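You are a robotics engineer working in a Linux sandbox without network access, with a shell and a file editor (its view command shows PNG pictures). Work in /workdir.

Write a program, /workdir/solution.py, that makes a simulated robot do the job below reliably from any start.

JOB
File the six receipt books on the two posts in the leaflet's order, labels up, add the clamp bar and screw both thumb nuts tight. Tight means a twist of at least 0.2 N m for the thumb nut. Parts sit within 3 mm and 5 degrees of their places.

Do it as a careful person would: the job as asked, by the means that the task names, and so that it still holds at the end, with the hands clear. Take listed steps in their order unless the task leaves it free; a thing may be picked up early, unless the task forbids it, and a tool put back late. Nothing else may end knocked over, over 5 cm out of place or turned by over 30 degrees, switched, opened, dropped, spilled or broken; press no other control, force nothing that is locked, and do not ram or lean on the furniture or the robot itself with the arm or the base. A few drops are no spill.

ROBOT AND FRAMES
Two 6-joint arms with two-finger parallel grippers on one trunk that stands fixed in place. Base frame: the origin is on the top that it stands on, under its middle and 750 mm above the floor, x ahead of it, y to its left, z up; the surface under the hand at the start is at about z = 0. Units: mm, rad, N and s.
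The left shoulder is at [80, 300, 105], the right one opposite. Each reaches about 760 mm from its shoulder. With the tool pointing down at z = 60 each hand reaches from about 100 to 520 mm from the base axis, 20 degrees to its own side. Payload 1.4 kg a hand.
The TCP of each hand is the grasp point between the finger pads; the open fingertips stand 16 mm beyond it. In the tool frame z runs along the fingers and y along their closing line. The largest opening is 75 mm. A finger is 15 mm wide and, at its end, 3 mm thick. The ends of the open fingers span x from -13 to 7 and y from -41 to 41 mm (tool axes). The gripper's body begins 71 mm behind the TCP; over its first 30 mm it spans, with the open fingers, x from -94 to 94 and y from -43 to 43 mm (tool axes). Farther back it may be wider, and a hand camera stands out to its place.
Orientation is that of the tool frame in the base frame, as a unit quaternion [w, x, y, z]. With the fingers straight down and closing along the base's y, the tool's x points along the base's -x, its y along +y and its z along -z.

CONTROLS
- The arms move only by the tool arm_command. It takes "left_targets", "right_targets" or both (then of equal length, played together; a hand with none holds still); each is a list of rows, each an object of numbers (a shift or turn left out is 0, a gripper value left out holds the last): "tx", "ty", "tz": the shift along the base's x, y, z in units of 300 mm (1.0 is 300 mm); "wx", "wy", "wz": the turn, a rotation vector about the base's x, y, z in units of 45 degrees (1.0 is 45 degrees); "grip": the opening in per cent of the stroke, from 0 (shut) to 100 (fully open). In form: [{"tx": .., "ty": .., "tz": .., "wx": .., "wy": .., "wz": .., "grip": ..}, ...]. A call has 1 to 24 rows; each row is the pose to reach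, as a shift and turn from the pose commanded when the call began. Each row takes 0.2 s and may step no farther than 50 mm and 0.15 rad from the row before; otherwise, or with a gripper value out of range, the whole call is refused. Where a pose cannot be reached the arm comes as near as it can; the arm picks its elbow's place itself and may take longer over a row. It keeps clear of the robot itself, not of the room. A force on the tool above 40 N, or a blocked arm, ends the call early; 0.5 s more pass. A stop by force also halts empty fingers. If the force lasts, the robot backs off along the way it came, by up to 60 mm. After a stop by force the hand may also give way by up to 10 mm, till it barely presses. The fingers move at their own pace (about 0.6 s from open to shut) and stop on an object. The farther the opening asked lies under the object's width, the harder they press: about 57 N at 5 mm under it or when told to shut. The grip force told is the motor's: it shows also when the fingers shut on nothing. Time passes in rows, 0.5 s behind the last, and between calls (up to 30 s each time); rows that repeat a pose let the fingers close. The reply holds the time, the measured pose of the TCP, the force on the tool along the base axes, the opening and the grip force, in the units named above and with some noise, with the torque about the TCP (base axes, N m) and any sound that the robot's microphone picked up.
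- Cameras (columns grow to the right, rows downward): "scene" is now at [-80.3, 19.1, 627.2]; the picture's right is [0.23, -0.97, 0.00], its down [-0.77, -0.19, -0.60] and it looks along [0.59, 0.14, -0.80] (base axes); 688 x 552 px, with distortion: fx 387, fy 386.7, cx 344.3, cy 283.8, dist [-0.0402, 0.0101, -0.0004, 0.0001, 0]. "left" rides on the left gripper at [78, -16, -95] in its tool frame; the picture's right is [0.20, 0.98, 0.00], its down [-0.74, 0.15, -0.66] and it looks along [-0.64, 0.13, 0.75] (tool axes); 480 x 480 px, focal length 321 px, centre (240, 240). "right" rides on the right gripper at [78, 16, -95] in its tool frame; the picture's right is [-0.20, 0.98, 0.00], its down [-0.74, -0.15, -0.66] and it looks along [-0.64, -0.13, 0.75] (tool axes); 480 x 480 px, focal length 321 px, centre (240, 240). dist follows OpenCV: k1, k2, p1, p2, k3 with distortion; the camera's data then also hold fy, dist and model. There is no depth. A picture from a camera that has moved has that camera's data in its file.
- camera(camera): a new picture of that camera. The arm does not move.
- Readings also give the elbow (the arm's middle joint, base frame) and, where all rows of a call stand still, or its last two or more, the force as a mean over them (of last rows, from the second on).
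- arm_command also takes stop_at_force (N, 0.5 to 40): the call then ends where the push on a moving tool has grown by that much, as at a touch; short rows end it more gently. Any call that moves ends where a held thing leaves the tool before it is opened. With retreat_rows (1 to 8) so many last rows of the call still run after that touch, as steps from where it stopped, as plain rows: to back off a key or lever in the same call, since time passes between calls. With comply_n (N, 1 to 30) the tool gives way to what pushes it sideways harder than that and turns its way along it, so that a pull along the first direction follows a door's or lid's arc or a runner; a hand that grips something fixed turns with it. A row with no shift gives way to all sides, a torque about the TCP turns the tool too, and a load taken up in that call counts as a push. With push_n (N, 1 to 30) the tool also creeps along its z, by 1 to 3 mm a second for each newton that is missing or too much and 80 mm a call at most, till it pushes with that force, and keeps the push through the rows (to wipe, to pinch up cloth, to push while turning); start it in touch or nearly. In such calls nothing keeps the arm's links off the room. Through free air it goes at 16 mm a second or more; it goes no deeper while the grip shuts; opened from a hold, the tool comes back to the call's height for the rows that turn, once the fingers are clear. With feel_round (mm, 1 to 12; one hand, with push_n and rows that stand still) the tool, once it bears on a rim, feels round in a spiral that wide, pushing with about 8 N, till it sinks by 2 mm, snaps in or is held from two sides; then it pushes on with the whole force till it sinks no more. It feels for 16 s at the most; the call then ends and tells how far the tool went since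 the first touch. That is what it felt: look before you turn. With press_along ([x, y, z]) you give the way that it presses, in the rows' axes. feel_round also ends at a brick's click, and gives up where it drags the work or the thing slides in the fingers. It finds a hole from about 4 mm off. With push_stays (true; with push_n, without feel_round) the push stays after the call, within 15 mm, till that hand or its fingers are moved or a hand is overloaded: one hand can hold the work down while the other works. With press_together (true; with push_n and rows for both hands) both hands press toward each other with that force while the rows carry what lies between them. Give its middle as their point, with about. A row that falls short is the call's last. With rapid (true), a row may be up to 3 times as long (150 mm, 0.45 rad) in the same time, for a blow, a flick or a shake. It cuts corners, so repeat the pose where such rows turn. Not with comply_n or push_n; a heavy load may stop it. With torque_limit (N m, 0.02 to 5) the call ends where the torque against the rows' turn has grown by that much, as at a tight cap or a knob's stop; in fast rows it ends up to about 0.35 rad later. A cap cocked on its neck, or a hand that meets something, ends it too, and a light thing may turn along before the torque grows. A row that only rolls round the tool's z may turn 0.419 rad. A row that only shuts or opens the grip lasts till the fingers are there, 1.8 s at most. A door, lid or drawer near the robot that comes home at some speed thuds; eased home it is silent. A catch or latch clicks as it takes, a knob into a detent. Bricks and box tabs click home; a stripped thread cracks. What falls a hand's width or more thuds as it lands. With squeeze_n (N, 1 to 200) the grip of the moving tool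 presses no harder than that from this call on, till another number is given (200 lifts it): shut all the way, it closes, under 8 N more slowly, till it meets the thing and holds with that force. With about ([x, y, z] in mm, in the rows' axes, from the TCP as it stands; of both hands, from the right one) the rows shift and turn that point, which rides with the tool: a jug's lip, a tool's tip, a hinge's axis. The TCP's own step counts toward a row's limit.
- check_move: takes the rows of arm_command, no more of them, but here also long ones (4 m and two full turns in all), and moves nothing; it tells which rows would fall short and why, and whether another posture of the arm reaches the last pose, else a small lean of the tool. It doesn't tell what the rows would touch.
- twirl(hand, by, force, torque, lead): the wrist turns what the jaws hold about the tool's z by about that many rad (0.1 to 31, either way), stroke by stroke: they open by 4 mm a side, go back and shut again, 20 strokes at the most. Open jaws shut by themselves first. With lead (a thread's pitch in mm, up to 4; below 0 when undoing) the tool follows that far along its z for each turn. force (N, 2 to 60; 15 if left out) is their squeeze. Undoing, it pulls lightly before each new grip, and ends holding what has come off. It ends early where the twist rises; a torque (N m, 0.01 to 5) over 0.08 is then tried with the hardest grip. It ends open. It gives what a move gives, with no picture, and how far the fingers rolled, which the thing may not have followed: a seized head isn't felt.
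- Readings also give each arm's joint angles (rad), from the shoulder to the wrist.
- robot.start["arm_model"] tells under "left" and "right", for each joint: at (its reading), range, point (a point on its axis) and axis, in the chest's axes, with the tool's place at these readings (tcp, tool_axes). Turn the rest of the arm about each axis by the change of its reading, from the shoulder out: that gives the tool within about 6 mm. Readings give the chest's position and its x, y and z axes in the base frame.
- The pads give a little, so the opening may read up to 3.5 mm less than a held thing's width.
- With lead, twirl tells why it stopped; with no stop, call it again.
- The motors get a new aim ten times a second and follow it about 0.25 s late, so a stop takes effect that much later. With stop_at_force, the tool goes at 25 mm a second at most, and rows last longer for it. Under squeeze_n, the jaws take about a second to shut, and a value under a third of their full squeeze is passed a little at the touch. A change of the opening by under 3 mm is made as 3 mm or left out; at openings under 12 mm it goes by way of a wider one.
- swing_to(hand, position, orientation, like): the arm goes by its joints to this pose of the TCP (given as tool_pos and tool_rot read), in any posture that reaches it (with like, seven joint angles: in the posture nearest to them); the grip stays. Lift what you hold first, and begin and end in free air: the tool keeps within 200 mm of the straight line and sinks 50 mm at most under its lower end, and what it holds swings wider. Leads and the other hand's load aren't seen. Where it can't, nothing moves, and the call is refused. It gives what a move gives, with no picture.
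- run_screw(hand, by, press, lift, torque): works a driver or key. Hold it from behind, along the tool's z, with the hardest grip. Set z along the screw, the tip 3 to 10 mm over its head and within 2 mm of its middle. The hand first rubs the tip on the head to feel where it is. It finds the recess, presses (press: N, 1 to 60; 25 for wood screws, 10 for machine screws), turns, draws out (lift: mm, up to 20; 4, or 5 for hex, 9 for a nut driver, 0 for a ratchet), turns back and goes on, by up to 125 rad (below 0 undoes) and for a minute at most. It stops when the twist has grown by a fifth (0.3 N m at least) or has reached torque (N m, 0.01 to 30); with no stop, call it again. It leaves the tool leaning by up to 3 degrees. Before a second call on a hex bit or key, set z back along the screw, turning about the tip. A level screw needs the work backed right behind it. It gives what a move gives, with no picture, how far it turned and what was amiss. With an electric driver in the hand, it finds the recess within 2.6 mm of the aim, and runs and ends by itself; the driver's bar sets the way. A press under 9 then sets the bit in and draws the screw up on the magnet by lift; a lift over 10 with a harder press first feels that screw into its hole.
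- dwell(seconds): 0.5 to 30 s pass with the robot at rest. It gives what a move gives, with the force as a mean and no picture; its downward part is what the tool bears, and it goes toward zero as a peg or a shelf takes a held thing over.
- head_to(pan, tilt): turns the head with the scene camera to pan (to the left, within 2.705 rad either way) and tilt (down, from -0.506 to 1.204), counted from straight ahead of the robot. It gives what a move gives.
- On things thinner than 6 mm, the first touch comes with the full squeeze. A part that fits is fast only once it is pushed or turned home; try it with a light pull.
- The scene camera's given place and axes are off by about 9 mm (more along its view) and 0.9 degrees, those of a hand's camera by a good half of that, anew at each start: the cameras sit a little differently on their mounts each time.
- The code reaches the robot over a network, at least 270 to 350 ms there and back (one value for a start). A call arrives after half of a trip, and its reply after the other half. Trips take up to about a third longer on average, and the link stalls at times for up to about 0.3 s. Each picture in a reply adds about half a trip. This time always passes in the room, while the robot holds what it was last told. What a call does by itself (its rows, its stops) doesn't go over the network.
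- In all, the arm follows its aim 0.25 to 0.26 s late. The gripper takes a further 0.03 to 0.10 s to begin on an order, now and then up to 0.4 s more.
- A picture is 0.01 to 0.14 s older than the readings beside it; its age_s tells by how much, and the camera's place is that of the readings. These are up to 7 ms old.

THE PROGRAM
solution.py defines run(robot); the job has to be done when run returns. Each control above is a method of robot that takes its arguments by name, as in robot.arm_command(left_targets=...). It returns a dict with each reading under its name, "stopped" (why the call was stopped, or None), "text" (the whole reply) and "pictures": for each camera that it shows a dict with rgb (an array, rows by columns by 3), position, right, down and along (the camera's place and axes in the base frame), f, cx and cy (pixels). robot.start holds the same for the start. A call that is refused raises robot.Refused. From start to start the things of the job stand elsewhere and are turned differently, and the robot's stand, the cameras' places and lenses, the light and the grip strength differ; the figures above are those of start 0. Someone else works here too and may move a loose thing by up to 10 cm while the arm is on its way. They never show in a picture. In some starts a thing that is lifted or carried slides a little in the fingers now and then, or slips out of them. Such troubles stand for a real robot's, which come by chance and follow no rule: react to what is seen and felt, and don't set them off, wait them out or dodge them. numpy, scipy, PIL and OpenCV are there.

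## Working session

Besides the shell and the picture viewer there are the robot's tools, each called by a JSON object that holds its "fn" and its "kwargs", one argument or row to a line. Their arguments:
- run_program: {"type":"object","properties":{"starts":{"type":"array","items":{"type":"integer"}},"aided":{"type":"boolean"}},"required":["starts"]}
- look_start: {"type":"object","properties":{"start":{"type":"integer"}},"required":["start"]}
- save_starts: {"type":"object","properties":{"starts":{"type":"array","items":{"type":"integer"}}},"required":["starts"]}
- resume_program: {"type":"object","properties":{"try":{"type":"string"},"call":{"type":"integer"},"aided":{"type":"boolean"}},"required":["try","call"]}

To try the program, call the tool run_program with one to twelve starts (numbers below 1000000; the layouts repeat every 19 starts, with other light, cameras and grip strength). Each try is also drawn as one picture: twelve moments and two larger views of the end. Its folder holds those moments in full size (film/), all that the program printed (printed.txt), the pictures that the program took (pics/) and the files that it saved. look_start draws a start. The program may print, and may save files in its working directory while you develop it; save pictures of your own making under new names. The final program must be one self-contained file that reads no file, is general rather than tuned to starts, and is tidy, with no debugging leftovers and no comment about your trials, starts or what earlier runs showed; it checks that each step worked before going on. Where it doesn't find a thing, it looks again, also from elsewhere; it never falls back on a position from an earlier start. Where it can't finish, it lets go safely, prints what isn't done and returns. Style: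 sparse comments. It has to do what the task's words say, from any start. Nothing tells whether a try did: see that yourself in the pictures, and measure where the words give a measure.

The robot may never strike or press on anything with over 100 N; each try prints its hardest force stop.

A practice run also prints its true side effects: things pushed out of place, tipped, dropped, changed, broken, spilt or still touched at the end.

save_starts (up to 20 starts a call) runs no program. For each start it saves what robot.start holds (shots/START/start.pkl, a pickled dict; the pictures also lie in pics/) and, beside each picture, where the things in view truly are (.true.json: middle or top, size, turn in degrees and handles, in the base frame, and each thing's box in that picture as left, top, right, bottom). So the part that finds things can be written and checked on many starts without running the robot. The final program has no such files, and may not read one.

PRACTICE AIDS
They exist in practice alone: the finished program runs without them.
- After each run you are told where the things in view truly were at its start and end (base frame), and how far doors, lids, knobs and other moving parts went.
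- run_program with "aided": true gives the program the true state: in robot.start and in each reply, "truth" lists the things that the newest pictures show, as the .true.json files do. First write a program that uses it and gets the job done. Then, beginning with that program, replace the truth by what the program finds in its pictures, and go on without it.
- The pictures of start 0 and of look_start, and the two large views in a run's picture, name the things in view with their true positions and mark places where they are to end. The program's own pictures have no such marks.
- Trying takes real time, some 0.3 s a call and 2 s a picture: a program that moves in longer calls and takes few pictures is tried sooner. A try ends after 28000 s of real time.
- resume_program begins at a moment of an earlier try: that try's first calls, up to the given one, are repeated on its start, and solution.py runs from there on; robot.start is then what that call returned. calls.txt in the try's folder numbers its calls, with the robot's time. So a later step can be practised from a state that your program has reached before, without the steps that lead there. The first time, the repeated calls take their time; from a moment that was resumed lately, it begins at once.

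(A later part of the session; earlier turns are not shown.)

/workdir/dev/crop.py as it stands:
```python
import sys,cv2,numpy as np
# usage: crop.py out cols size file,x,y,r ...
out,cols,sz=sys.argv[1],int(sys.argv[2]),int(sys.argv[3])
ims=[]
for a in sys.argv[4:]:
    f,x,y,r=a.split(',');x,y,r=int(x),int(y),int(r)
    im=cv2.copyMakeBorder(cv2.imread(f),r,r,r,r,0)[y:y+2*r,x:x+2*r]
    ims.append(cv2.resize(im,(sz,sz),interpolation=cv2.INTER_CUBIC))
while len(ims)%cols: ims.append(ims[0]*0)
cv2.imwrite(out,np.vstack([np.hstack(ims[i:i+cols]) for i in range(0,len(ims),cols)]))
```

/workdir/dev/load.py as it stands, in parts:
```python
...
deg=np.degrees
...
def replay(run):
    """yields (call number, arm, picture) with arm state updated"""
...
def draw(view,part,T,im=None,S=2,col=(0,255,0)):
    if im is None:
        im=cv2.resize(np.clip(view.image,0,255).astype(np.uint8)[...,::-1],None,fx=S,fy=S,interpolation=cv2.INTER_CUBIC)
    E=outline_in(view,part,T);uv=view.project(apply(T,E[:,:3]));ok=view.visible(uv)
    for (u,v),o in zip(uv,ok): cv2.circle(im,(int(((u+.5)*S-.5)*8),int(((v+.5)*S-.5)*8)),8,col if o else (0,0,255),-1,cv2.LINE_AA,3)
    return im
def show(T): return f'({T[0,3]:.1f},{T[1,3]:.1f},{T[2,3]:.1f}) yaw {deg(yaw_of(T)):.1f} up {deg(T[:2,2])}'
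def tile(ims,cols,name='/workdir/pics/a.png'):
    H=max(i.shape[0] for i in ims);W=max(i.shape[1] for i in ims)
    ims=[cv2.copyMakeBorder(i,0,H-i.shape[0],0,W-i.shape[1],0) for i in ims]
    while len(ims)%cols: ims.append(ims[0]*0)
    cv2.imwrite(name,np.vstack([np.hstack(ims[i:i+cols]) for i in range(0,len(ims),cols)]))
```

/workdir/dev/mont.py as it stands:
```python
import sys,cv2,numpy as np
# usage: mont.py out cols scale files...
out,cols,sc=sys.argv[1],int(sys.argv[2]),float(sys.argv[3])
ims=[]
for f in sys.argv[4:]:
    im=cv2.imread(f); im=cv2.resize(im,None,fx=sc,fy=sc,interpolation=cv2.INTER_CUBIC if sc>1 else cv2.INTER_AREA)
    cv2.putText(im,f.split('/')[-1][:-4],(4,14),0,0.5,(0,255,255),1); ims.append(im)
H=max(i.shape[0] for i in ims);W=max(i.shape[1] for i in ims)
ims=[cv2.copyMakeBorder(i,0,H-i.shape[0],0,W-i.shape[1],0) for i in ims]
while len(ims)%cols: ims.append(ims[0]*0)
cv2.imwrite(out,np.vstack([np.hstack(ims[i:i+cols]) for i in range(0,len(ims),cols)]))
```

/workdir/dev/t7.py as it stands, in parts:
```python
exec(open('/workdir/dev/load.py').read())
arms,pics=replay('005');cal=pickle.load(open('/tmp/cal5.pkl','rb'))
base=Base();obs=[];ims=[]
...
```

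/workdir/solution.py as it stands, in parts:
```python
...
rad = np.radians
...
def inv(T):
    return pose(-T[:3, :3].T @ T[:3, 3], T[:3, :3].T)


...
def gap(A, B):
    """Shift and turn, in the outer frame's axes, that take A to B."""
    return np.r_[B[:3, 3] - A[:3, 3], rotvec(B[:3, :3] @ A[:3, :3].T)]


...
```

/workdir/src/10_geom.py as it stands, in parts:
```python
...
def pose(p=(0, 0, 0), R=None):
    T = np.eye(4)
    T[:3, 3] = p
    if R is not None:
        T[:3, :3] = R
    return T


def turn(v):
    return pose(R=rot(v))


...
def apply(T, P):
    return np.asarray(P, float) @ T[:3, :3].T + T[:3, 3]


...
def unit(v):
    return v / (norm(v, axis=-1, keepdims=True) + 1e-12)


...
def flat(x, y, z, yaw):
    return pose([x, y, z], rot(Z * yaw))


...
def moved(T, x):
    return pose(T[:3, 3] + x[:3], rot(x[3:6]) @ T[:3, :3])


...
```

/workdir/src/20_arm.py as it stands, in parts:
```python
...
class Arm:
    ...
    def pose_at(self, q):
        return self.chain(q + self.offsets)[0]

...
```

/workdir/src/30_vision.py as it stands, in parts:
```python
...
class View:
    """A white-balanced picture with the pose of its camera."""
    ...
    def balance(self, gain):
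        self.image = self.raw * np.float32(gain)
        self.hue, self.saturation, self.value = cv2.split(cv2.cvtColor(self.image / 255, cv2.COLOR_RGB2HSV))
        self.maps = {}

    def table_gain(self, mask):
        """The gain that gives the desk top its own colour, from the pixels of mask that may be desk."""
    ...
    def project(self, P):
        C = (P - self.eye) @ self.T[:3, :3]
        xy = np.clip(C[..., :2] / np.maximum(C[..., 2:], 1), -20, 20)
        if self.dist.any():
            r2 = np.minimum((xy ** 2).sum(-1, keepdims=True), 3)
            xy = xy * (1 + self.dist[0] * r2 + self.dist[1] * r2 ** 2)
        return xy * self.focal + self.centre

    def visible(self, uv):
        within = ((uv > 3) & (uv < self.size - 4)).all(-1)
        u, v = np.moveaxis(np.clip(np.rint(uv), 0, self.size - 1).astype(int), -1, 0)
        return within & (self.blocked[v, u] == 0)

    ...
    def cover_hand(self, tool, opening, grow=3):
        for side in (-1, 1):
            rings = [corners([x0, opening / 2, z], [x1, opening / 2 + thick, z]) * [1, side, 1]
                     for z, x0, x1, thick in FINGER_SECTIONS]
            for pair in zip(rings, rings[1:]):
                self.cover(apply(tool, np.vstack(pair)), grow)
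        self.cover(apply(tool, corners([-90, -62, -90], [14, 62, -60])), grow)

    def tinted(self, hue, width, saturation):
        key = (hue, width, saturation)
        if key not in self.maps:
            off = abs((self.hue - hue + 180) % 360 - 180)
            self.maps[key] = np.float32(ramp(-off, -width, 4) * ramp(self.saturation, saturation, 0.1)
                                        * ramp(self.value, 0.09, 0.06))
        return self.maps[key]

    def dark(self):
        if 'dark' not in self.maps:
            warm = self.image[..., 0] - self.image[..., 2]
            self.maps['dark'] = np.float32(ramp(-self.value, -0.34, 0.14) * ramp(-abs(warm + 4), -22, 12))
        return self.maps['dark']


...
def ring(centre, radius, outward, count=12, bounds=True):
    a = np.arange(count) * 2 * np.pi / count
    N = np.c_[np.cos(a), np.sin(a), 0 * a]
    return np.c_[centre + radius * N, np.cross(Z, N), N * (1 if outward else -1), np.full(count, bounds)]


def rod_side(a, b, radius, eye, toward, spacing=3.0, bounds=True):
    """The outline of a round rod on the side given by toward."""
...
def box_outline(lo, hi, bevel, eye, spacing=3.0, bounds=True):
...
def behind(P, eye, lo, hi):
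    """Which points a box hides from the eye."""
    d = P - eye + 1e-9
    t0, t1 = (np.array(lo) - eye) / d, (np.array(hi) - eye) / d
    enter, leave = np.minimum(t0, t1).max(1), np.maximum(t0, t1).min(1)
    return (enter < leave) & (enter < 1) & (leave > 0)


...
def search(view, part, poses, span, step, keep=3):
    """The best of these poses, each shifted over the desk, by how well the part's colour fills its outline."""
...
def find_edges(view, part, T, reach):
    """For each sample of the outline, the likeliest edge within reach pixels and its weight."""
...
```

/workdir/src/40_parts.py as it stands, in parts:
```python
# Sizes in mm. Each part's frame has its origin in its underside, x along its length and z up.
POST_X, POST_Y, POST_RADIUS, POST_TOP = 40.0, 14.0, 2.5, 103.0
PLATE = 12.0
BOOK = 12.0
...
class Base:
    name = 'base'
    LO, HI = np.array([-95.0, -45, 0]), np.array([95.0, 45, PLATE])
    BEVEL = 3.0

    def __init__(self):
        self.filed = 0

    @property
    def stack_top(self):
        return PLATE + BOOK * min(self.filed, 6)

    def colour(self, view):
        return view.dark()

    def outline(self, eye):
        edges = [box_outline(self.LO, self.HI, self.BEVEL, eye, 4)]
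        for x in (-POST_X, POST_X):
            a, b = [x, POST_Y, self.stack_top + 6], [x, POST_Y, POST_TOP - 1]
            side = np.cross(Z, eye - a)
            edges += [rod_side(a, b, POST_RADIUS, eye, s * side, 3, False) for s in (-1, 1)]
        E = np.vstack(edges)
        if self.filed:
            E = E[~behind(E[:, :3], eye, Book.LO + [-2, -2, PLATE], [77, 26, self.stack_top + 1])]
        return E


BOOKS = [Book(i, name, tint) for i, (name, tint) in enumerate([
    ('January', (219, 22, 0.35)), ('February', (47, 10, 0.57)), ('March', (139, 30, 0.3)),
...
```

```bash
cd /workdir; P=runs/005_start7/pics; Q=runs/003_start4/pics; ls $Q | grep png | tr '\n' ' '; python3 dev/mont.py pics/a.png 3 1 $P/031_left.png $P/035_left.png $P/040_left.png $P/044_left.png $Q/034_left.png $Q/038_left.png; python3 dev/mont.py pics/b.png 3 1 $P/086_right.png $P/090_right.png $P/093_right.png $Q/024_right.png $Q/027_right.png $Q/031_right.png
```

```text
000_left.png 000_right.png 000_scene.png 006_right.png 009_right.png 013_right.png 016_right.png 020_right.png 024_right.png 027_right.png 031_right.png 034_left.png 038_left.png 041_left.png 
```

View /workdir/pics/a.png

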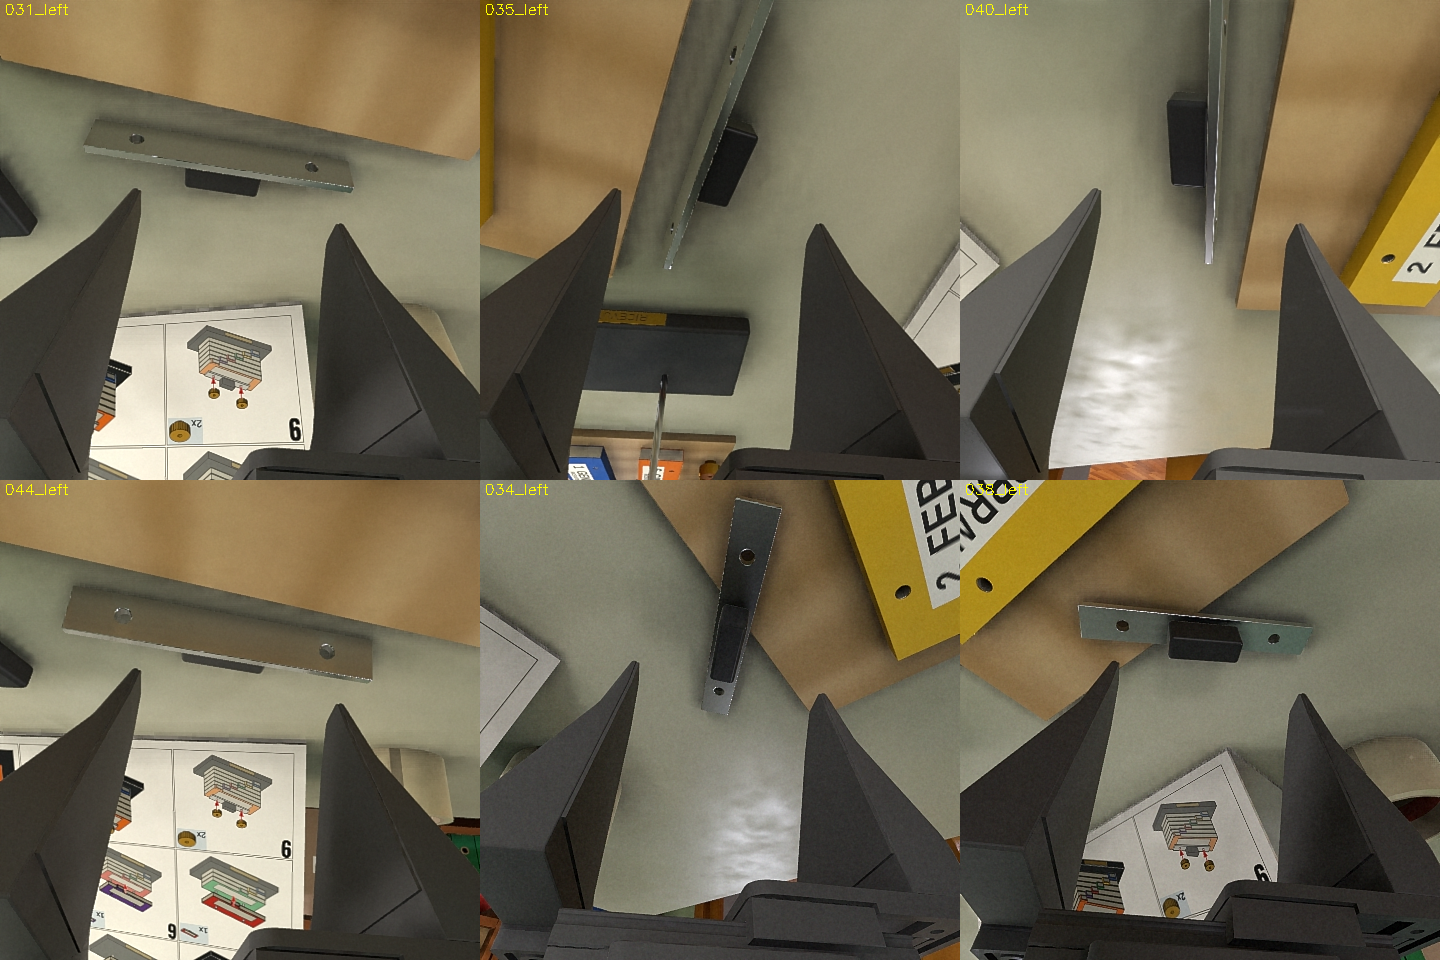

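View /workdir/pics/b.png

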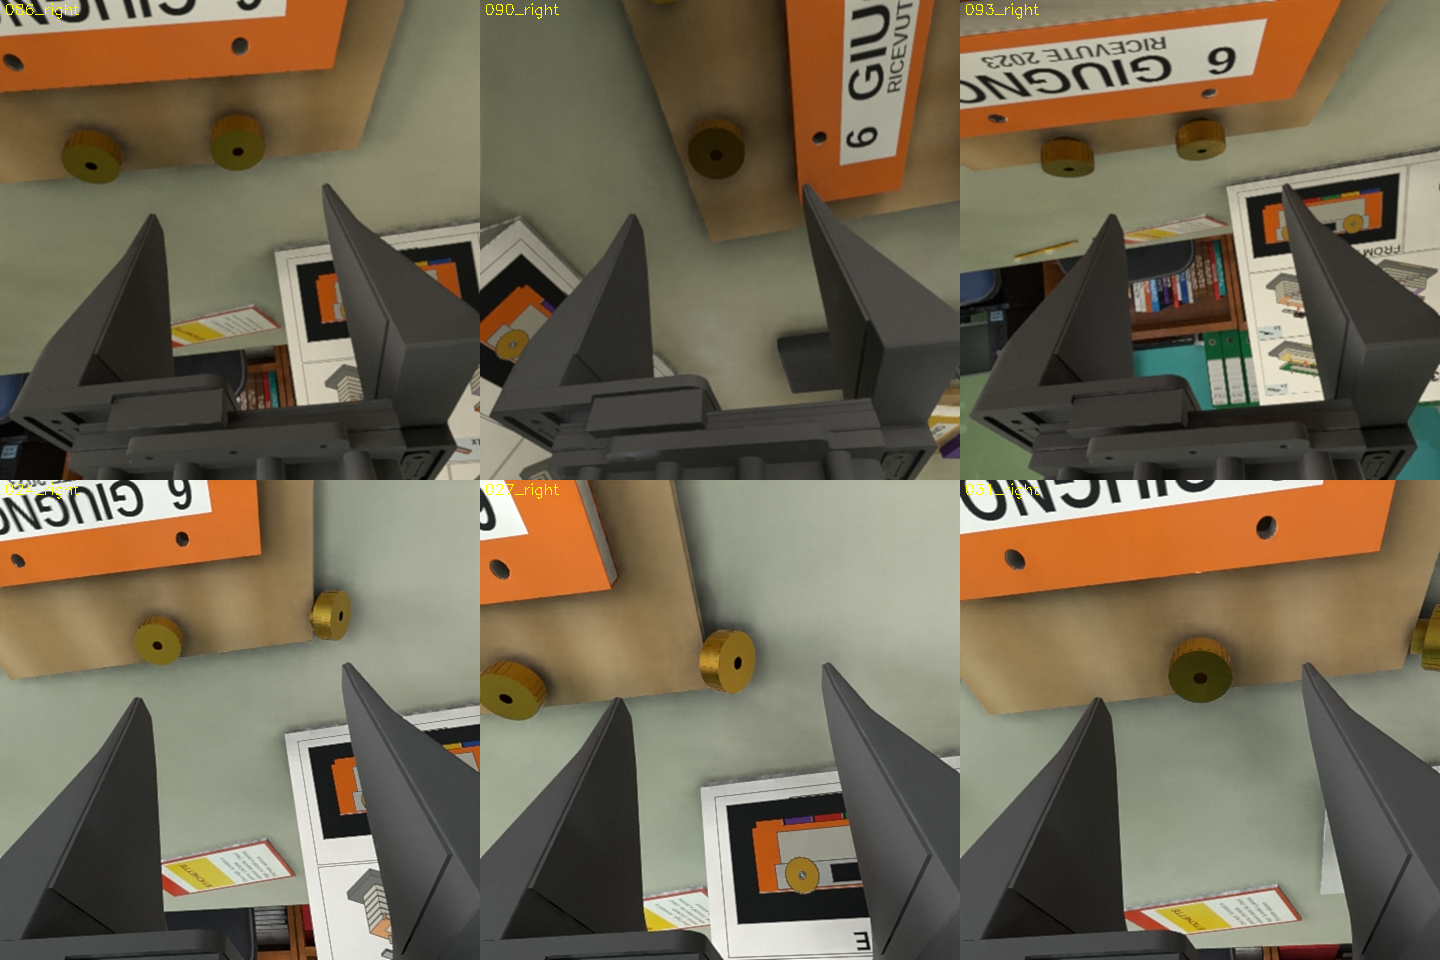

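```bash
cd /workdir; cat > dev/truth.py <<'E'
import json,glob
def things(s):
    out={}
    for c in('scene','left','right'):
        for t in json.load(open(f'/workdir/shots/{s}/pics/000_{c}.true.json'))['things']:
            k=t['name']
            if k=='thumb nut':
                k='nut1' if 'nut1' not in out or out['nut1']['centre']==t['centre'] else 'nut2'
            out[k]=t
    return out
E
python3 - <<'E'
exec(open('/workdir/dev/truth.py').read())
for s in range(19):
    T=things(s)
    f=lambda k:(f"({T[k]['centre'][0]:.0f},{T[k]['centre'][1]:.0f},{T[k]['centre'][2]:.0f}) y{T[k]['yaw']:.0f} t{T[k]['tilt']}" if k in T else '-').ljust(26)
    print(f'{s:2d}',f('post file base'),f('clamp bar'),f('nut1'),f('nut2'))
print()
for s in range(19):
    T=things(s)
    f=lambda k:(f"{T[k]['centre'][0]:.0f},{T[k]['centre'][1]:.0f},{T[k]['centre'][2]:.0f} y{T[k]['yaw']:.0f}"+(f" t{T[k]['tilt']}" if T[k]['tilt'] else '') if k in T else '-').ljust(23)
    print(f'{s:2d}',*[f(m+' receipt book') for m in 'january april june february march may'.split()])
E
```

```text
 0 (280,114,51) y-8 t0        (452,255,17) y-69 t13      (337,-266,10) y-176 t43    (435,-197,16) y-151 t0    
 1 (391,91,51) y-32 t0        (508,277,18) y-93 t0       (502,-291,16) y-28 t0      (419,-108,10) y125 t48    
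 2 (354,143,51) y164 t0       (455,309,16) y79 t16       (467,-75,16) y42 t0        (468,-224,16) y162 t0     
 3 (363,140,51) y160 t0       (442,358,18) y-92 t0       (448,-118,16) y85 t0       (468,-273,16) y-93 t0     
 4 (333,-30,51) y-112 t0      (457,264,17) y40 t8        (462,-172,11) y173 t54     (457,-267,16) y-175 t0    
 5 (349,-61,51) y-107 t0      (518,180,18) y-90 t0       (491,-212,16) y4 t0        (405,-428,8) y157 t0      
 6 (448,-25,51) y19 t0        (481,184,18) y-92 t0       (511,-276,11) y-3 t44      (515,-241,8) y155 t0      
 7 (438,-21,51) y176 t0       (513,130,8) y-109 t99      (511,-263,16) y-96 t0      (503,-332,16) y-96 t0     
 8 (447,24,51) y-176 t0       (504,238,18) y-87 t0       (425,-163,16) y-115 t0     (500,-331,16) y-43 t0     
 9 (318,107,51) y-3 t0        (440,350,18) y-90 t0       (445,-275,8) y33 t0        (463,-97,16) y84 t0       
10 (316,-24,51) y-160 t0      (502,216,18) y-89 t0       (497,-226,16) y-60 t0      (511,-286,9) y-72 t12     
11 (383,172,51) y-91 t0       (371,278,8) y-1 t99        (455,-189,16) y88 t0       (463,-85,16) y103 t0      
12 (386,102,51) y5 t0         (491,278,15) y-86 t19      (491,-319,16) y117 t0      (412,-328,9) y-119 t12    
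13 (411,-81,51) y-79 t0       (499,102,16) y-78 t16      (457,-234,16) y32 t0       (489,-382,16) y-71 t0     
14 (372,122,51) y-12 t0       (425,333,18) y-98 t0       (402,-137,16) y-119 t0     (467,-204,9) y-22 t12     
15 (398,194,51) y-161 t0      (508,413,18) y-89 t0       (464,-172,11) y30 t49      (519,-223,8) y118 t0      
16 (362,-75,51) y-73 t0       (524,151,16) y-95 t20      (518,-252,9) y-15 t12      (421,-427,11) y173 t49    
17 (366,180,51) y-162 t0      (480,378,18) y-95 t0       (523,-78,12) y-94 t90      (482,-12,9) y-9 t11       
18 (409,187,51) y160 t0       (518,391,18) y-99 t0       (516,-223,8) y-32 t0       (479,-11,8) y-130 t0      

 0 274,-149,14 y-95        190,-138,14 y-98        357,-159,14 y-99        367,340,14 y-94         175,306,14 y102         283,343,14 y-89        
 1 331,-220,14 y-85        246,-224,14 y-88        414,-215,14 y-89        426,300,14 y-92         213,385,14 y-138        342,300,14 y-87        
 2 327,-161,14 y-93        242,-153,14 y-96        408,-262,14 y-92        361,340,14 y-89         167,286,14 y104         277,336,14 y-84        
 3 308,-179,14 y-86        223,-182,14 y-89        391,-177,14 y-90        378,361,14 y-94         179,276,14 y107         294,364,14 y-89        
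 4 307,-274,14 y-90        222,-271,14 y-93        390,-277,14 y-94        362,253,14 y-96         169,231,14 y93          278,259,14 y-91        
 5 337,-295,14 y-91        252,-290,14 y-94        419,-300,14 y-95        435,209,14 y-90         215,262,14 y-63 t9      340,222,14 y104        
 6 339,-310,14 y-79        256,-324,14 y-82        421,-297,14 y-83        416,187,14 y-94         256,232,14 y92          332,190,14 y-89        
 7 362,-282,14 y-94        277,-272,14 y-97        444,-291,14 y-98        411,181,14 y-113        254,242,14 y-110        332,211,14 y-108       
 8 350,-253,14 y-89        265,-252,14 y-92        518,-165,14 y83         439,235,14 y-89         230,278,14 y-167        356,231,14 y-84        
 9 310,-156,14 y-79        226,-169,14 y-82        392,-144,14 y-83        355,367,14 y101         160,254,14 y-88         237,317,14 y95         
10 331,-294,14 y-98        247,-279,14 y-101       490,-367,14 y-29 t6     438,215,14 y-91         226,226,14 y-62         354,213,14 y-86        
11 309,-111,14 y-89        224,-110,14 y-92        392,-112,14 y-93        414,401,14 y-89         211,343,14 y178         495,384,14 y-92        
12 343,-220,14 y-88        258,-220,14 y-91        426,-220,14 y-92        400,308,14 y-97         209,290,14 y108         316,315,14 y-92        
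13 315,-323,14 y-81        231,-333,14 y-84        398,-313,14 y-85        486,215,14 y-169        212,232,14 y-67         322,207,14 y-87        
14 418,-72,12 y-179 t11    208,-175,14 y-94        435,-276,14 y-13        361,343,14 y-100        172,398,14 y82          278,354,14 y-95        
15 291,-131,14 y-90        206,-128,14 y-93        386,-85,14 y101         444,412,14 y-91         224,340,14 y-1 t6       360,410,14 y-86        
16 343,-320,14 y-88        258,-320,14 y-91        426,-320,14 y-92        429,198,14 y-86         199,257,13 y-61 t8      346,190,14 y-81        
17 343,-120,14 y-88        258,-120,14 y-91        435,-179,14 y102        416,384,14 y-97         243,350,14 y-93         333,392,14 y-92        
18 308,-117,14 y-91        224,-112,14 y-94        448,-120,14 y42         455,401,14 y-101        249,451,14 y-43         372,415,14 y-96        
```

```bash
cd /workdir; python3 - <<'E'
exec(open('/workdir/dev/truth.py').read())
for s in range(19):
    T=things(s)
    f=lambda k:(f"{T[k]['centre'][0]:.0f},{T[k]['centre'][1]:.0f} y{T[k]['yaw']:.0f}" if k in T else '-').ljust(18)
    print(f'{s:2d}',*[f(m) for m in ['receipt file leaflet','left receipt board','right receipt board','tape roll','lever arch file','ballpoint pen']],[k for k in T if not any(w in k for w in 'receipt nut bar base tape lever pen'.split())])
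E
P=runs/005_start7/pics; ls $P | tail -22 | grep png | tr '\n' ' '; python3 dev/mont.py pics/a.png 4 0.8 $(ls $P/*.png | tail -9)
```

```text
 0 -                  301,343 y-92       292,-151 y-97      655,385 y180       520,-590 y138      271,-320 y-172     ['file cover']
 1 -                  360,300 y-90       349,-219 y-87      705,335 y180       570,-640 y138      321,-370 y-172     ['file cover']
 2 -                  296,337 y-87       344,-162 y-95      655,385 y180       520,-590 y138      271,-320 y-172     ['file cover']
 3 675,107 y-91       312,363 y-92       325,-179 y-88      655,385 y180       -                  271,-320 y-172     ['file cover']
 4 645,8 y-88         296,258 y-94       324,-274 y-92      655,285 y180       -                  271,-420 y-172     ['label packet']
 5 740,-45 y-90       370,206 y-88       354,-296 y-93      705,235 y180       -                  321,-470 y-172     []
 6 690,-38 y-91       351,189 y-92       357,-307 y-81      705,235 y180       -                  321,-470 y-172     []
 7 740,-45 y-90       349,205 y-111      379,-284 y-96      705,235 y180       -                  321,-470 y-172     []
 8 -                  374,232 y-87       367,-253 y-91      705,285 y180       570,-690 y138      321,-420 y-172     ['file cover']
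 9 633,108 y-88       310,350 y-90       327,-154 y-81      655,385 y180       -                  271,-320 y-172     ['file cover']
10 741,-39 y-93       372,214 y-89       348,-297 y-100     705,235 y180       -                  321,-470 y-172     []
11 -                  348,398 y-87       327,-112 y-91      -                  570,-540 y138      321,-270 y-172     ['file cover']
12 -                  335,314 y-95       360,-220 y-90      705,335 y180       570,-640 y138      321,-370 y-172     ['file cover']
13 740,-45 y-90       340,207 y-90       332,-321 y-83      705,235 y180       -                  321,-470 y-172     []
14 -                  296,352 y-98       310,-180 y-93      655,385 y180       520,-590 y138      271,-320 y-172     ['file cover']
15 -                  378,411 y-89       309,-132 y-92      -                  570,-540 y138      321,-270 y-172     ['file cover']
16 740,-45 y-90       364,192 y-84       360,-320 y-90      705,235 y180       -                  321,-470 y-172     []
17 -                  351,391 y-95       360,-120 y-90      -                  570,-540 y138      321,-270 y-172     ['file cover']
18 -                  390,412 y-99       326,-118 y-93      -                  570,-540 y138      321,-270 y-172     ['file cover']
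107_right.png 110_right.png 115_right.png 117_right.png 119_right.png 121_right.png 129_left.png 132_left.png 134_left.png 136_left.png 139_left.png 
```

View /workdir/pics/a.png

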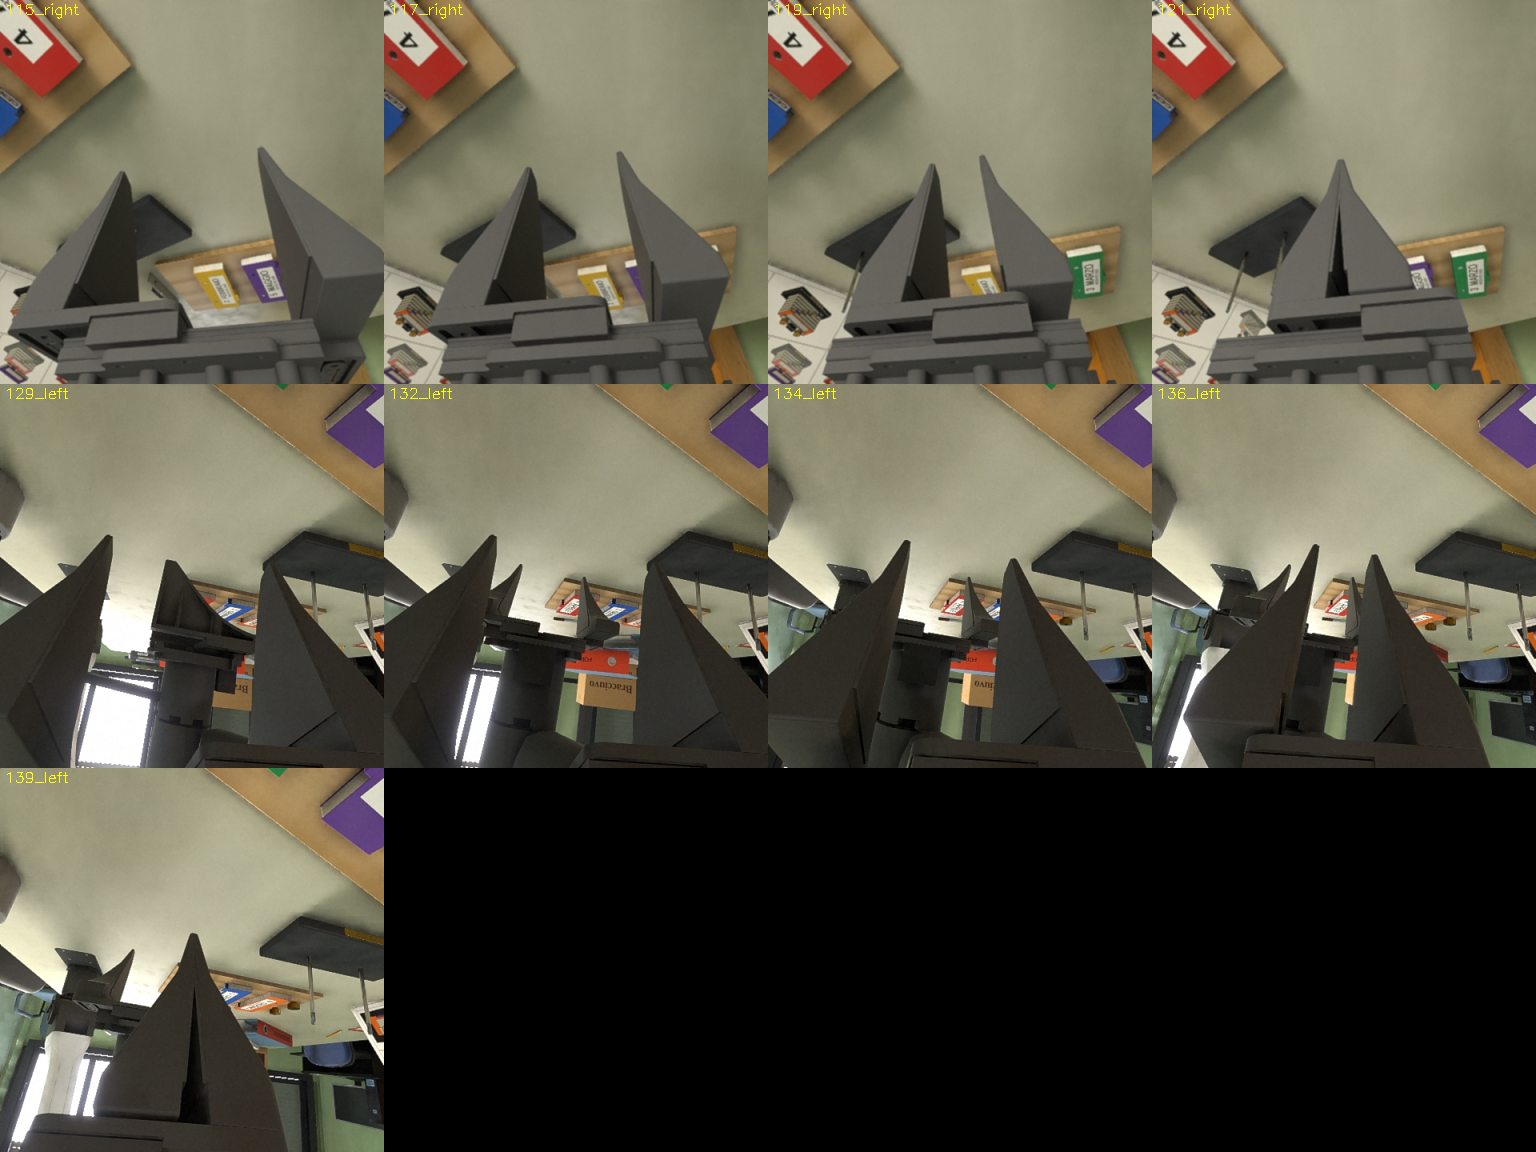

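```bash
cd /workdir; cat > dev/t8.py <<'E'
exec(open('/workdir/dev/load.py').read())
arms,pics=replay('005');cal=pickle.load(open('/tmp/cal5.pkl','rb'))
def apex(g,u,v):
    p=cv2.resize(g[v-14:v+14,u-14:u+14],None,fx=8,fy=8,interpolation=cv2.INTER_CUBIC)
    bg=np.median(p[:30]);fg=np.percentile(p[-70:],12);d=p<(bg+fg)/2
    r,c=np.nonzero(d);t=r<r.min()+24
    return np.array([u-14+(c[t].mean()+.5)/8-.5,v-14+(r.min())/8-.5])
G={'right':{0:[(153,214),(326,184)],1:[(181,209),(294,190)],2:[(205,205),(267,194)],3:[(236,199)]*2},'left':{0:[(136,189),(339,224)],1:[(173,196),(307,218)],2:[(204,201),(278,213)],3:[(241,207)]*2}}
for h in G:
    P=[p for p in pics if p[1]==h][-4:]
    M=arms[h].given_mount;ys=[];R=[]
    for k,(i,_,q,o,pic) in enumerate(P):
        g=pic['rgb'].astype(np.float32).sum(2)
        t=np.array([apex(g,*x) for x in G[h][k]]);print(h,o,t.ravel())
        if k<3:
            for s,tt in zip((-1,1),t):R.append((s,o,(tt-239.5)/321.2))
    def res(x):
        r=[]
        for s,o,t in R:
            Pc=apply(inv(pose(x[:3])@M@turn(Z*x[4])),[6,s*(o/2+x[3]),16]);r+=list((Pc[:2]/Pc[2]-t)*321)
        return r
    s=least_squares(res,np.zeros(5));print(s.x,s.fun);print('cal shift',cal[h][1][:3,3]-M[:3,3],deg(gap(M,cal[h][1])[3:]))
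E
python3 dev/t8.py
```

```text
right 75.0 [152.91 214.   325.98 182.88]
right 48.1 [180.63 208.75 294.05 188.5 ]
right 25.1 [204.99 204.12 267.53 192.88]
right 0.0 [235.88 198.25 235.88 198.25]
[ 6.02  1.22 -8.11  1.58  0.01] [-0.27 -0.22 -0.24 -0.15  0.05 -0.    0.06 -0.1   0.21  0.22  0.18  0.26]
cal shift [  5.77   2.35 -10.98] [ 0.13 -0.   -0.15]
left 75.0 [135.05 187.62 348.21 209.5 ]
left 48.1 [172.87 194.38 306.35 217.25]
left 25.1 [204.17 199.62 277.72 212.38]
left 0.0 [241.42 205.75 241.42 205.75]
[-8.09  0.93 15.97  0.65  0.04] [-2.16  2.09 -4.26  7.11  0.05  0.44  3.07 -5.03  1.97 -0.57  1.32 -4.03]
cal shift [-1.68  1.88  7.28] [ 0.55 -0.34  0.03]
```

```bash
cd /workdir; P=runs/005_start7/pics; Q=runs/003_start4/pics; python3 dev/crop.py pics/a.png 4 380 $Q/024_right.png,331,135,38 $Q/027_right.png,247,182,42 $Q/031_right.png,460,160,42 $P/093_right.png,241,140,38 $P/040_left.png,240,140,60 $P/035_left.png,240,165,60 $Q/038_left.png,245,160,60 $Q/034_left.png,250,170,70
```

```text
(no output)
```

View /workdir/pics/a.png

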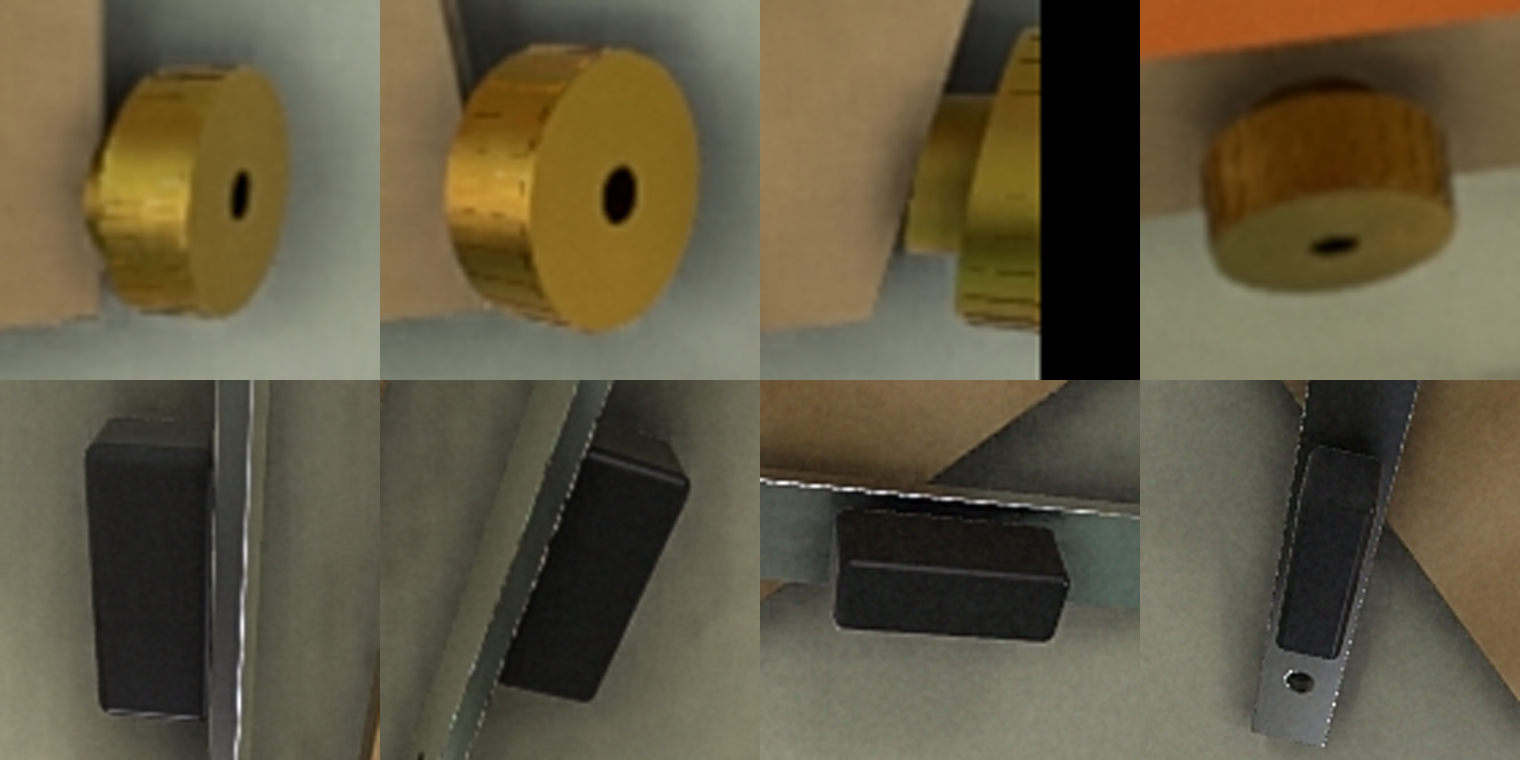

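```bash
cd /workdir; python3 - <<'E'
import re
s=open('src/40_parts.py').read()
s=s.replace("PLATE = 12.0","PLATE = 14.0").replace("BEVEL = 3.0","BEVEL = 2.0").replace("POST_RADIUS, POST_TOP = 40.0, 14.0, 2.5, 103.0","POST_RADIUS, POST_TOP = 40.0, 14.0, 2.2, 103.0")
s=s.replace('''BOOKS = [Book''','''class Bar:
    name = 'clamp bar'
    LO, HI = np.array([-60.0, -9, 0]), np.array([60.0, 9, 20])
    THICK, HANDLE, BEVEL, HOLE = 4.0, np.array([20.0, 6, 20]), 1.0, 3.2

    def colour(self, view):
        return view.dark()

    def outline(self, eye):
        plate = self.LO, np.r_[self.HI[:2], self.THICK]
        handle = np.r_[-self.HANDLE[:2], self.THICK - 1], self.HANDLE
        face = self.THICK if eye[2] > 0 else 0
        steel = [box_outline(*plate, 0.2, eye, 4, False)]
        if abs(unit(eye)[2]) > 0.3:
            steel += [ring([x, 0, face], self.HOLE, True, 12, False) for x in (-POST_X, POST_X)]
        steel, black = np.vstack(steel), box_outline(*handle, self.BEVEL, eye, 2)
        return np.vstack([steel[~behind(steel[:, :3], eye, *handle)], black[~behind(black[:, :3], eye, *plate)]])


class Nut:
    name = 'thumb nut'
    LO, HI = np.array([-12.5, -12.5, 0]), np.array([12.5, 12.5, 15])
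    RADIUS, HEIGHT, COLLAR, COLLAR_RADIUS, HOLE = 12.5, 15.0, 5.0, 6.5, 2.1

    def colour(self, view):
        return view.tinted(44, 20, 0.6)

    def outline(self, eye):
        edges, side = [], np.cross(Z, eye)
        for z, radius, facing in ((self.HEIGHT, self.RADIUS, eye[2] > self.HEIGHT),
                                  (self.COLLAR, self.RADIUS, eye[2] < self.COLLAR),
                                  (0, self.COLLAR_RADIUS, eye[2] < 0)):
            E = ring([0, 0, z], radius, False, int(2.6 * radius))
            wall = ((E[:, :3] - eye) * E[:, 6:9]).sum(1) > 0
            E[:, 9] = wall != facing
            E = E[wall | facing]
            if z == 0:
                through = E[:, :3] + (eye - E[:, :3]) * self.COLLAR / max(eye[2], 1)
                E = E[norm(through[:, :2], axis=1) > self.RADIUS + 0.5]
                E[:, 9] = 0
            edges.append(E)
        if not -10 < eye[2] < self.HEIGHT + 10:
            edges.append(ring([0, 0, self.HEIGHT if eye[2] > 0 else 0], self.HOLE, True, 10, False))
        if norm(eye[:2]) > 2 * self.RADIUS:
            edges += [rod_side(Z * self.COLLAR, Z * self.HEIGHT, self.RADIUS, eye, s * side, 2) for s in (-1, 1)]
        return np.vstack(edges)


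BOOKS = [Book''')
open('src/40_parts.py','w').write(s)
E
cat > dev/geofit.py <<'E'
def geofit(mk,g,obs,reach=3,iters=6,level=None):
    """obs: list of (views,T). mk(g)->part"""
    g=np.array(g,float);n=len(g)
    for it in range(iters):
        b=mk(g);F=[(T,[(v,)+find_edges(v,b,T,reach) for v in vs]) for vs,T in obs];g0=g.copy()
        def res(x):
            b=mk(x[:n]);r=[]
            for k,(T,fs) in enumerate(F):
                T1=moved(T,x[n+6*k:n+6+6*k])
                for v,E,e,nn,w in fs:
                    E1=b.outline(apply(inv(T),v.eye))
                    j=np.argmin(norm(E[:,None,:3]-E1[None,:,:3],axis=2)+5*norm(E[:,None,3:9]-E1[None,:,3:9],axis=2),1)
                    P=E1[j,:3]+E1[j,3:6]*((E[:,:3]-E1[j,:3])*E1[j,3:6]).sum(1)[:,None]
                    r.append(((v.project(apply(T1,P))-e)*nn).sum(1)*np.sqrt(w))
            r.append((x[:n]-g0)*.3);r.append(x[n:]*.01)
            return np.concatenate(r)
        s=least_squares(res,np.r_[g,np.zeros(6*len(F))],loss='cauchy',f_scale=.5,x_scale='jac',max_nfev=8,diff_step=None);g=s.x[:n]
        obs=[(vs,moved(T,s.x[n+6*k:n+6+6*k])) for k,(vs,T) in enumerate(obs)];print(g,np.median(abs(s.fun)))
    return g,obs
def zoom(v,part,T,r=60,S=4):
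    im=draw(v,part,T,S=S);u,w=((v.project(T[:3,3])+.5)*S).astype(int);R=r*S
    return cv2.copyMakeBorder(im,R,R,R,R,0)[max(w,0):max(w,0)+2*R,max(u,0):max(u,0)+2*R]
E
cat > dev/t9.py <<'E'
exec(open('/workdir/dev/load.py').read());exec(open('/workdir/dev/geofit.py').read())
arms,pics=replay('005');cal=pickle.load(open('/tmp/cal5.pkl','rb'))
V={}
for h,arm in arms.items():
    arm.offsets,arm.mount,g,T0=cal[h];V[h]=[]
    for i,_,q,o,pic in pics:
        if _!=h:continue
        v=View(pic,arm.pose_at(q)@arm.mount,g);g1=v.table_gain(np.ones((480,480),bool))
        if g1 is not None:v.balance(g1)
        v.cover_hand(arm.pose_at(q),o);V[h].append(v)
bar=Bar();obs=[]
T0=flat(513,130,8,rad(-109))@turn(X*rad(-99))@pose([0,0,-10])
for v in V['left'][4:8]:
    c=search(v,bar,[T0@turn(Y*rad(a)) for a in(-3,0,3)],20,2,1);f=Fit([v],bar,c[0][1],(6,4,3,2),sigma=(30,30,3,3,3,3));print(round(c[0][0],2),round(f.score,2),show(f.T));obs.append(([v],f.T))
def mk(g):
    b=Bar();b.THICK=g[0];b.HANDLE=np.array([g[1],g[2],g[3]]);b.HOLE=g[4];return b
g,obs=geofit(mk,[4,20,6,20,3.2],obs)
ims=[zoom(vs[0],mk(g),T,100,2) for vs,T in obs]
nut=Nut();obs=[]
for v in V['right'][4:7]:
  for x,y in((511,-263),(503,-332)):
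    T0=flat(x,y,8,0)
    if not v.visible(v.project(T0[:3,3]+[0,0,10])) or v.project(T0[:3,3])[1]<40:continue
    c=search(v,nut,[T0],20,1.5,1);f=Fit([v],nut,c[0][1],(6,4,3,2),sigma=(30,30,10,10,10,3));print(round(c[0][0],2),round(f.score,2),show(f.T));obs.append(([v],f.T))
def mk(g):
    b=Nut();b.COLLAR=g[0];b.HOLE=g[1];b.COLLAR_RADIUS=g[2];return b
g,obs=geofit(mk,[5,2.1,6.5],obs)
for vs,T in obs:print(show(T))
ims+=[zoom(vs[0],mk(g),T,50,4) for vs,T in obs[1:]]
tile(ims,4)
E
python3 dev/t9.py
```

```text
0.67 0.55 (490.0,138.2,13.6) yaw -107.8 up [ 53.59 -16.7 ]
0.59 0.65 (493.5,131.2,4.2) yaw -109.5 up [ 53.15 -18.83]
0.55 0.69 (493.6,138.7,3.9) yaw -109.2 up [ 53.26 -18.68]
0.68 0.47 (484.8,139.7,8.2) yaw -106.8 up [ 54.61 -16.15]
[ 2.82 19.37  6.76 19.43  2.56] 0.14012096082947606
[ 3.02 19.36  5.99 20.5   2.35] 0.1650644370978977
[ 4.05 19.13  5.23 21.58  1.95] 0.16612601993356085
[ 3.81 19.12  5.79 21.14  1.95] 0.15939997496207395
[ 3.77 18.98  6.35 20.85  1.93] 0.15935256086309915
[ 4.07 19.1   6.47 21.09  1.67] 0.14566560137382817
0.83 0.76 (518.2,-261.1,7.1) yaw 0.0 up [ 1.32 -0.18]
0.8 0.76 (511.2,-329.7,7.7) yaw 0.0 up [1.15 0.37]
0.8 0.76 (519.6,-263.0,8.7) yaw -0.0 up [1.43 1.02]
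0.38 0.73 (517.5,-261.8,5.2) yaw -0.0 up [0.37 0.69]
0.5 0.84 (510.7,-330.8,5.5) yaw -0.0 up [0.49 0.25]
[5.27 2.49 6.41] 0.1488410868328302
[5.56 2.47 5.76] 0.14864140863715145
[5.6  2.47 5.77] 0.15720788296306654
[5.59 2.47 6.  ] 0.15835592563181705
[5.59 2.47 6.02] 0.15936685146027768
[5.6  2.47 5.99] 0.15739217123122093
(516.8,-261.0,8.5) yaw 0.2 up [1.97 0.01]
(510.5,-329.0,8.5) yaw -0.7 up [ 1.17 -0.07]
(519.5,-263.2,8.9) yaw 0.4 up [1.43 1.28]
(514.8,-261.5,6.3) yaw -6.3 up [0.85 0.18]
(508.3,-329.5,6.5) yaw -4.9 up [0.77 0.03]
```

View /workdir/pics/a.png

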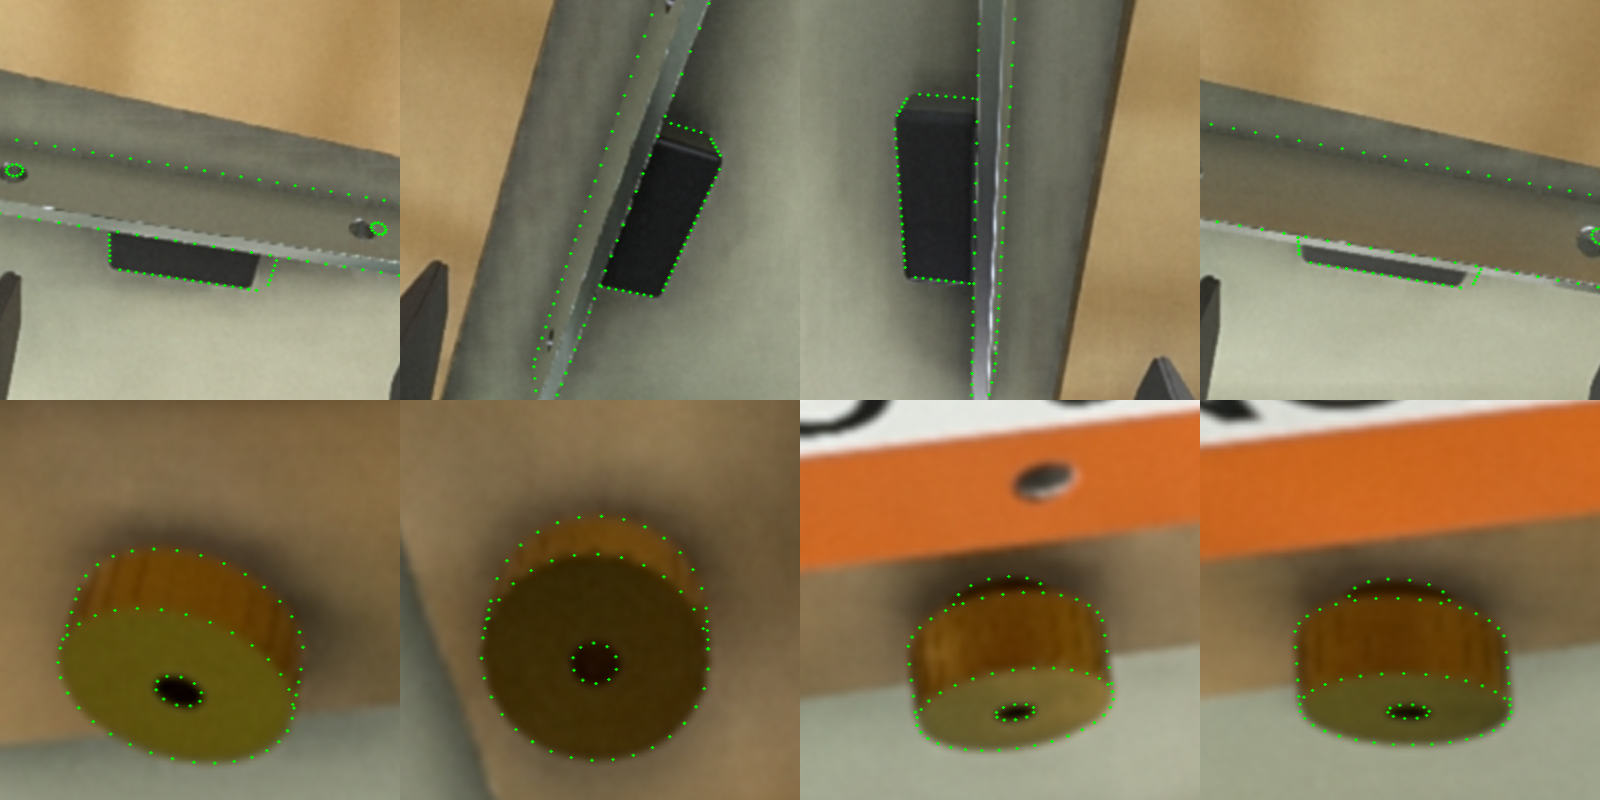

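```bash
cd /workdir; sed -i 's/THICK, HANDLE, BEVEL, HOLE = 4.0, np.array(\[20.0, 6, 20\]), 1.0, 3.2/THICK, HANDLE, BEVEL, HOLE = 3.0, np.array([18.0, 6, 20]), 1.0, 3.2/; s/12.5, 15.0, 5.0, 6.5, 2.1/12.5, 15.0, 5.5, 6.0, 2.5/' src/40_parts.py; sed -i 's/\[4,20,6,20,3.2\]/[3,18,6,20,3.2]/' dev/t9.py; python3 dev/t9.py | head -10
```

```text
0.83 0.74 (494.7,134.1,6.5) yaw -109.7 up [ 52.69 -19.02]
0.62 0.74 (494.5,132.3,3.2) yaw -109.8 up [ 52.14 -19.21]
0.54 0.43 (491.4,134.5,10.8) yaw -110.9 up [ 52.78 -20.58]
0.71 0.53 (485.4,137.8,7.2) yaw -108.8 up [ 53.97 -18.35]
[ 3.89 17.81  5.68 19.89  2.94] 0.1358058491065649
[ 3.66 17.75  5.93 19.65  2.92] 0.12960602812971628
[ 3.81 17.68  6.17 19.52  2.92] 0.13218421857099086
[ 3.62 17.58  6.87 18.96  2.92] 0.14020994371019607
[ 3.55 17.49  7.44 18.55  2.85] 0.14409666990785808
[ 3.32 17.42  8.16 18.13  2.72] 0.16079701367727578
```

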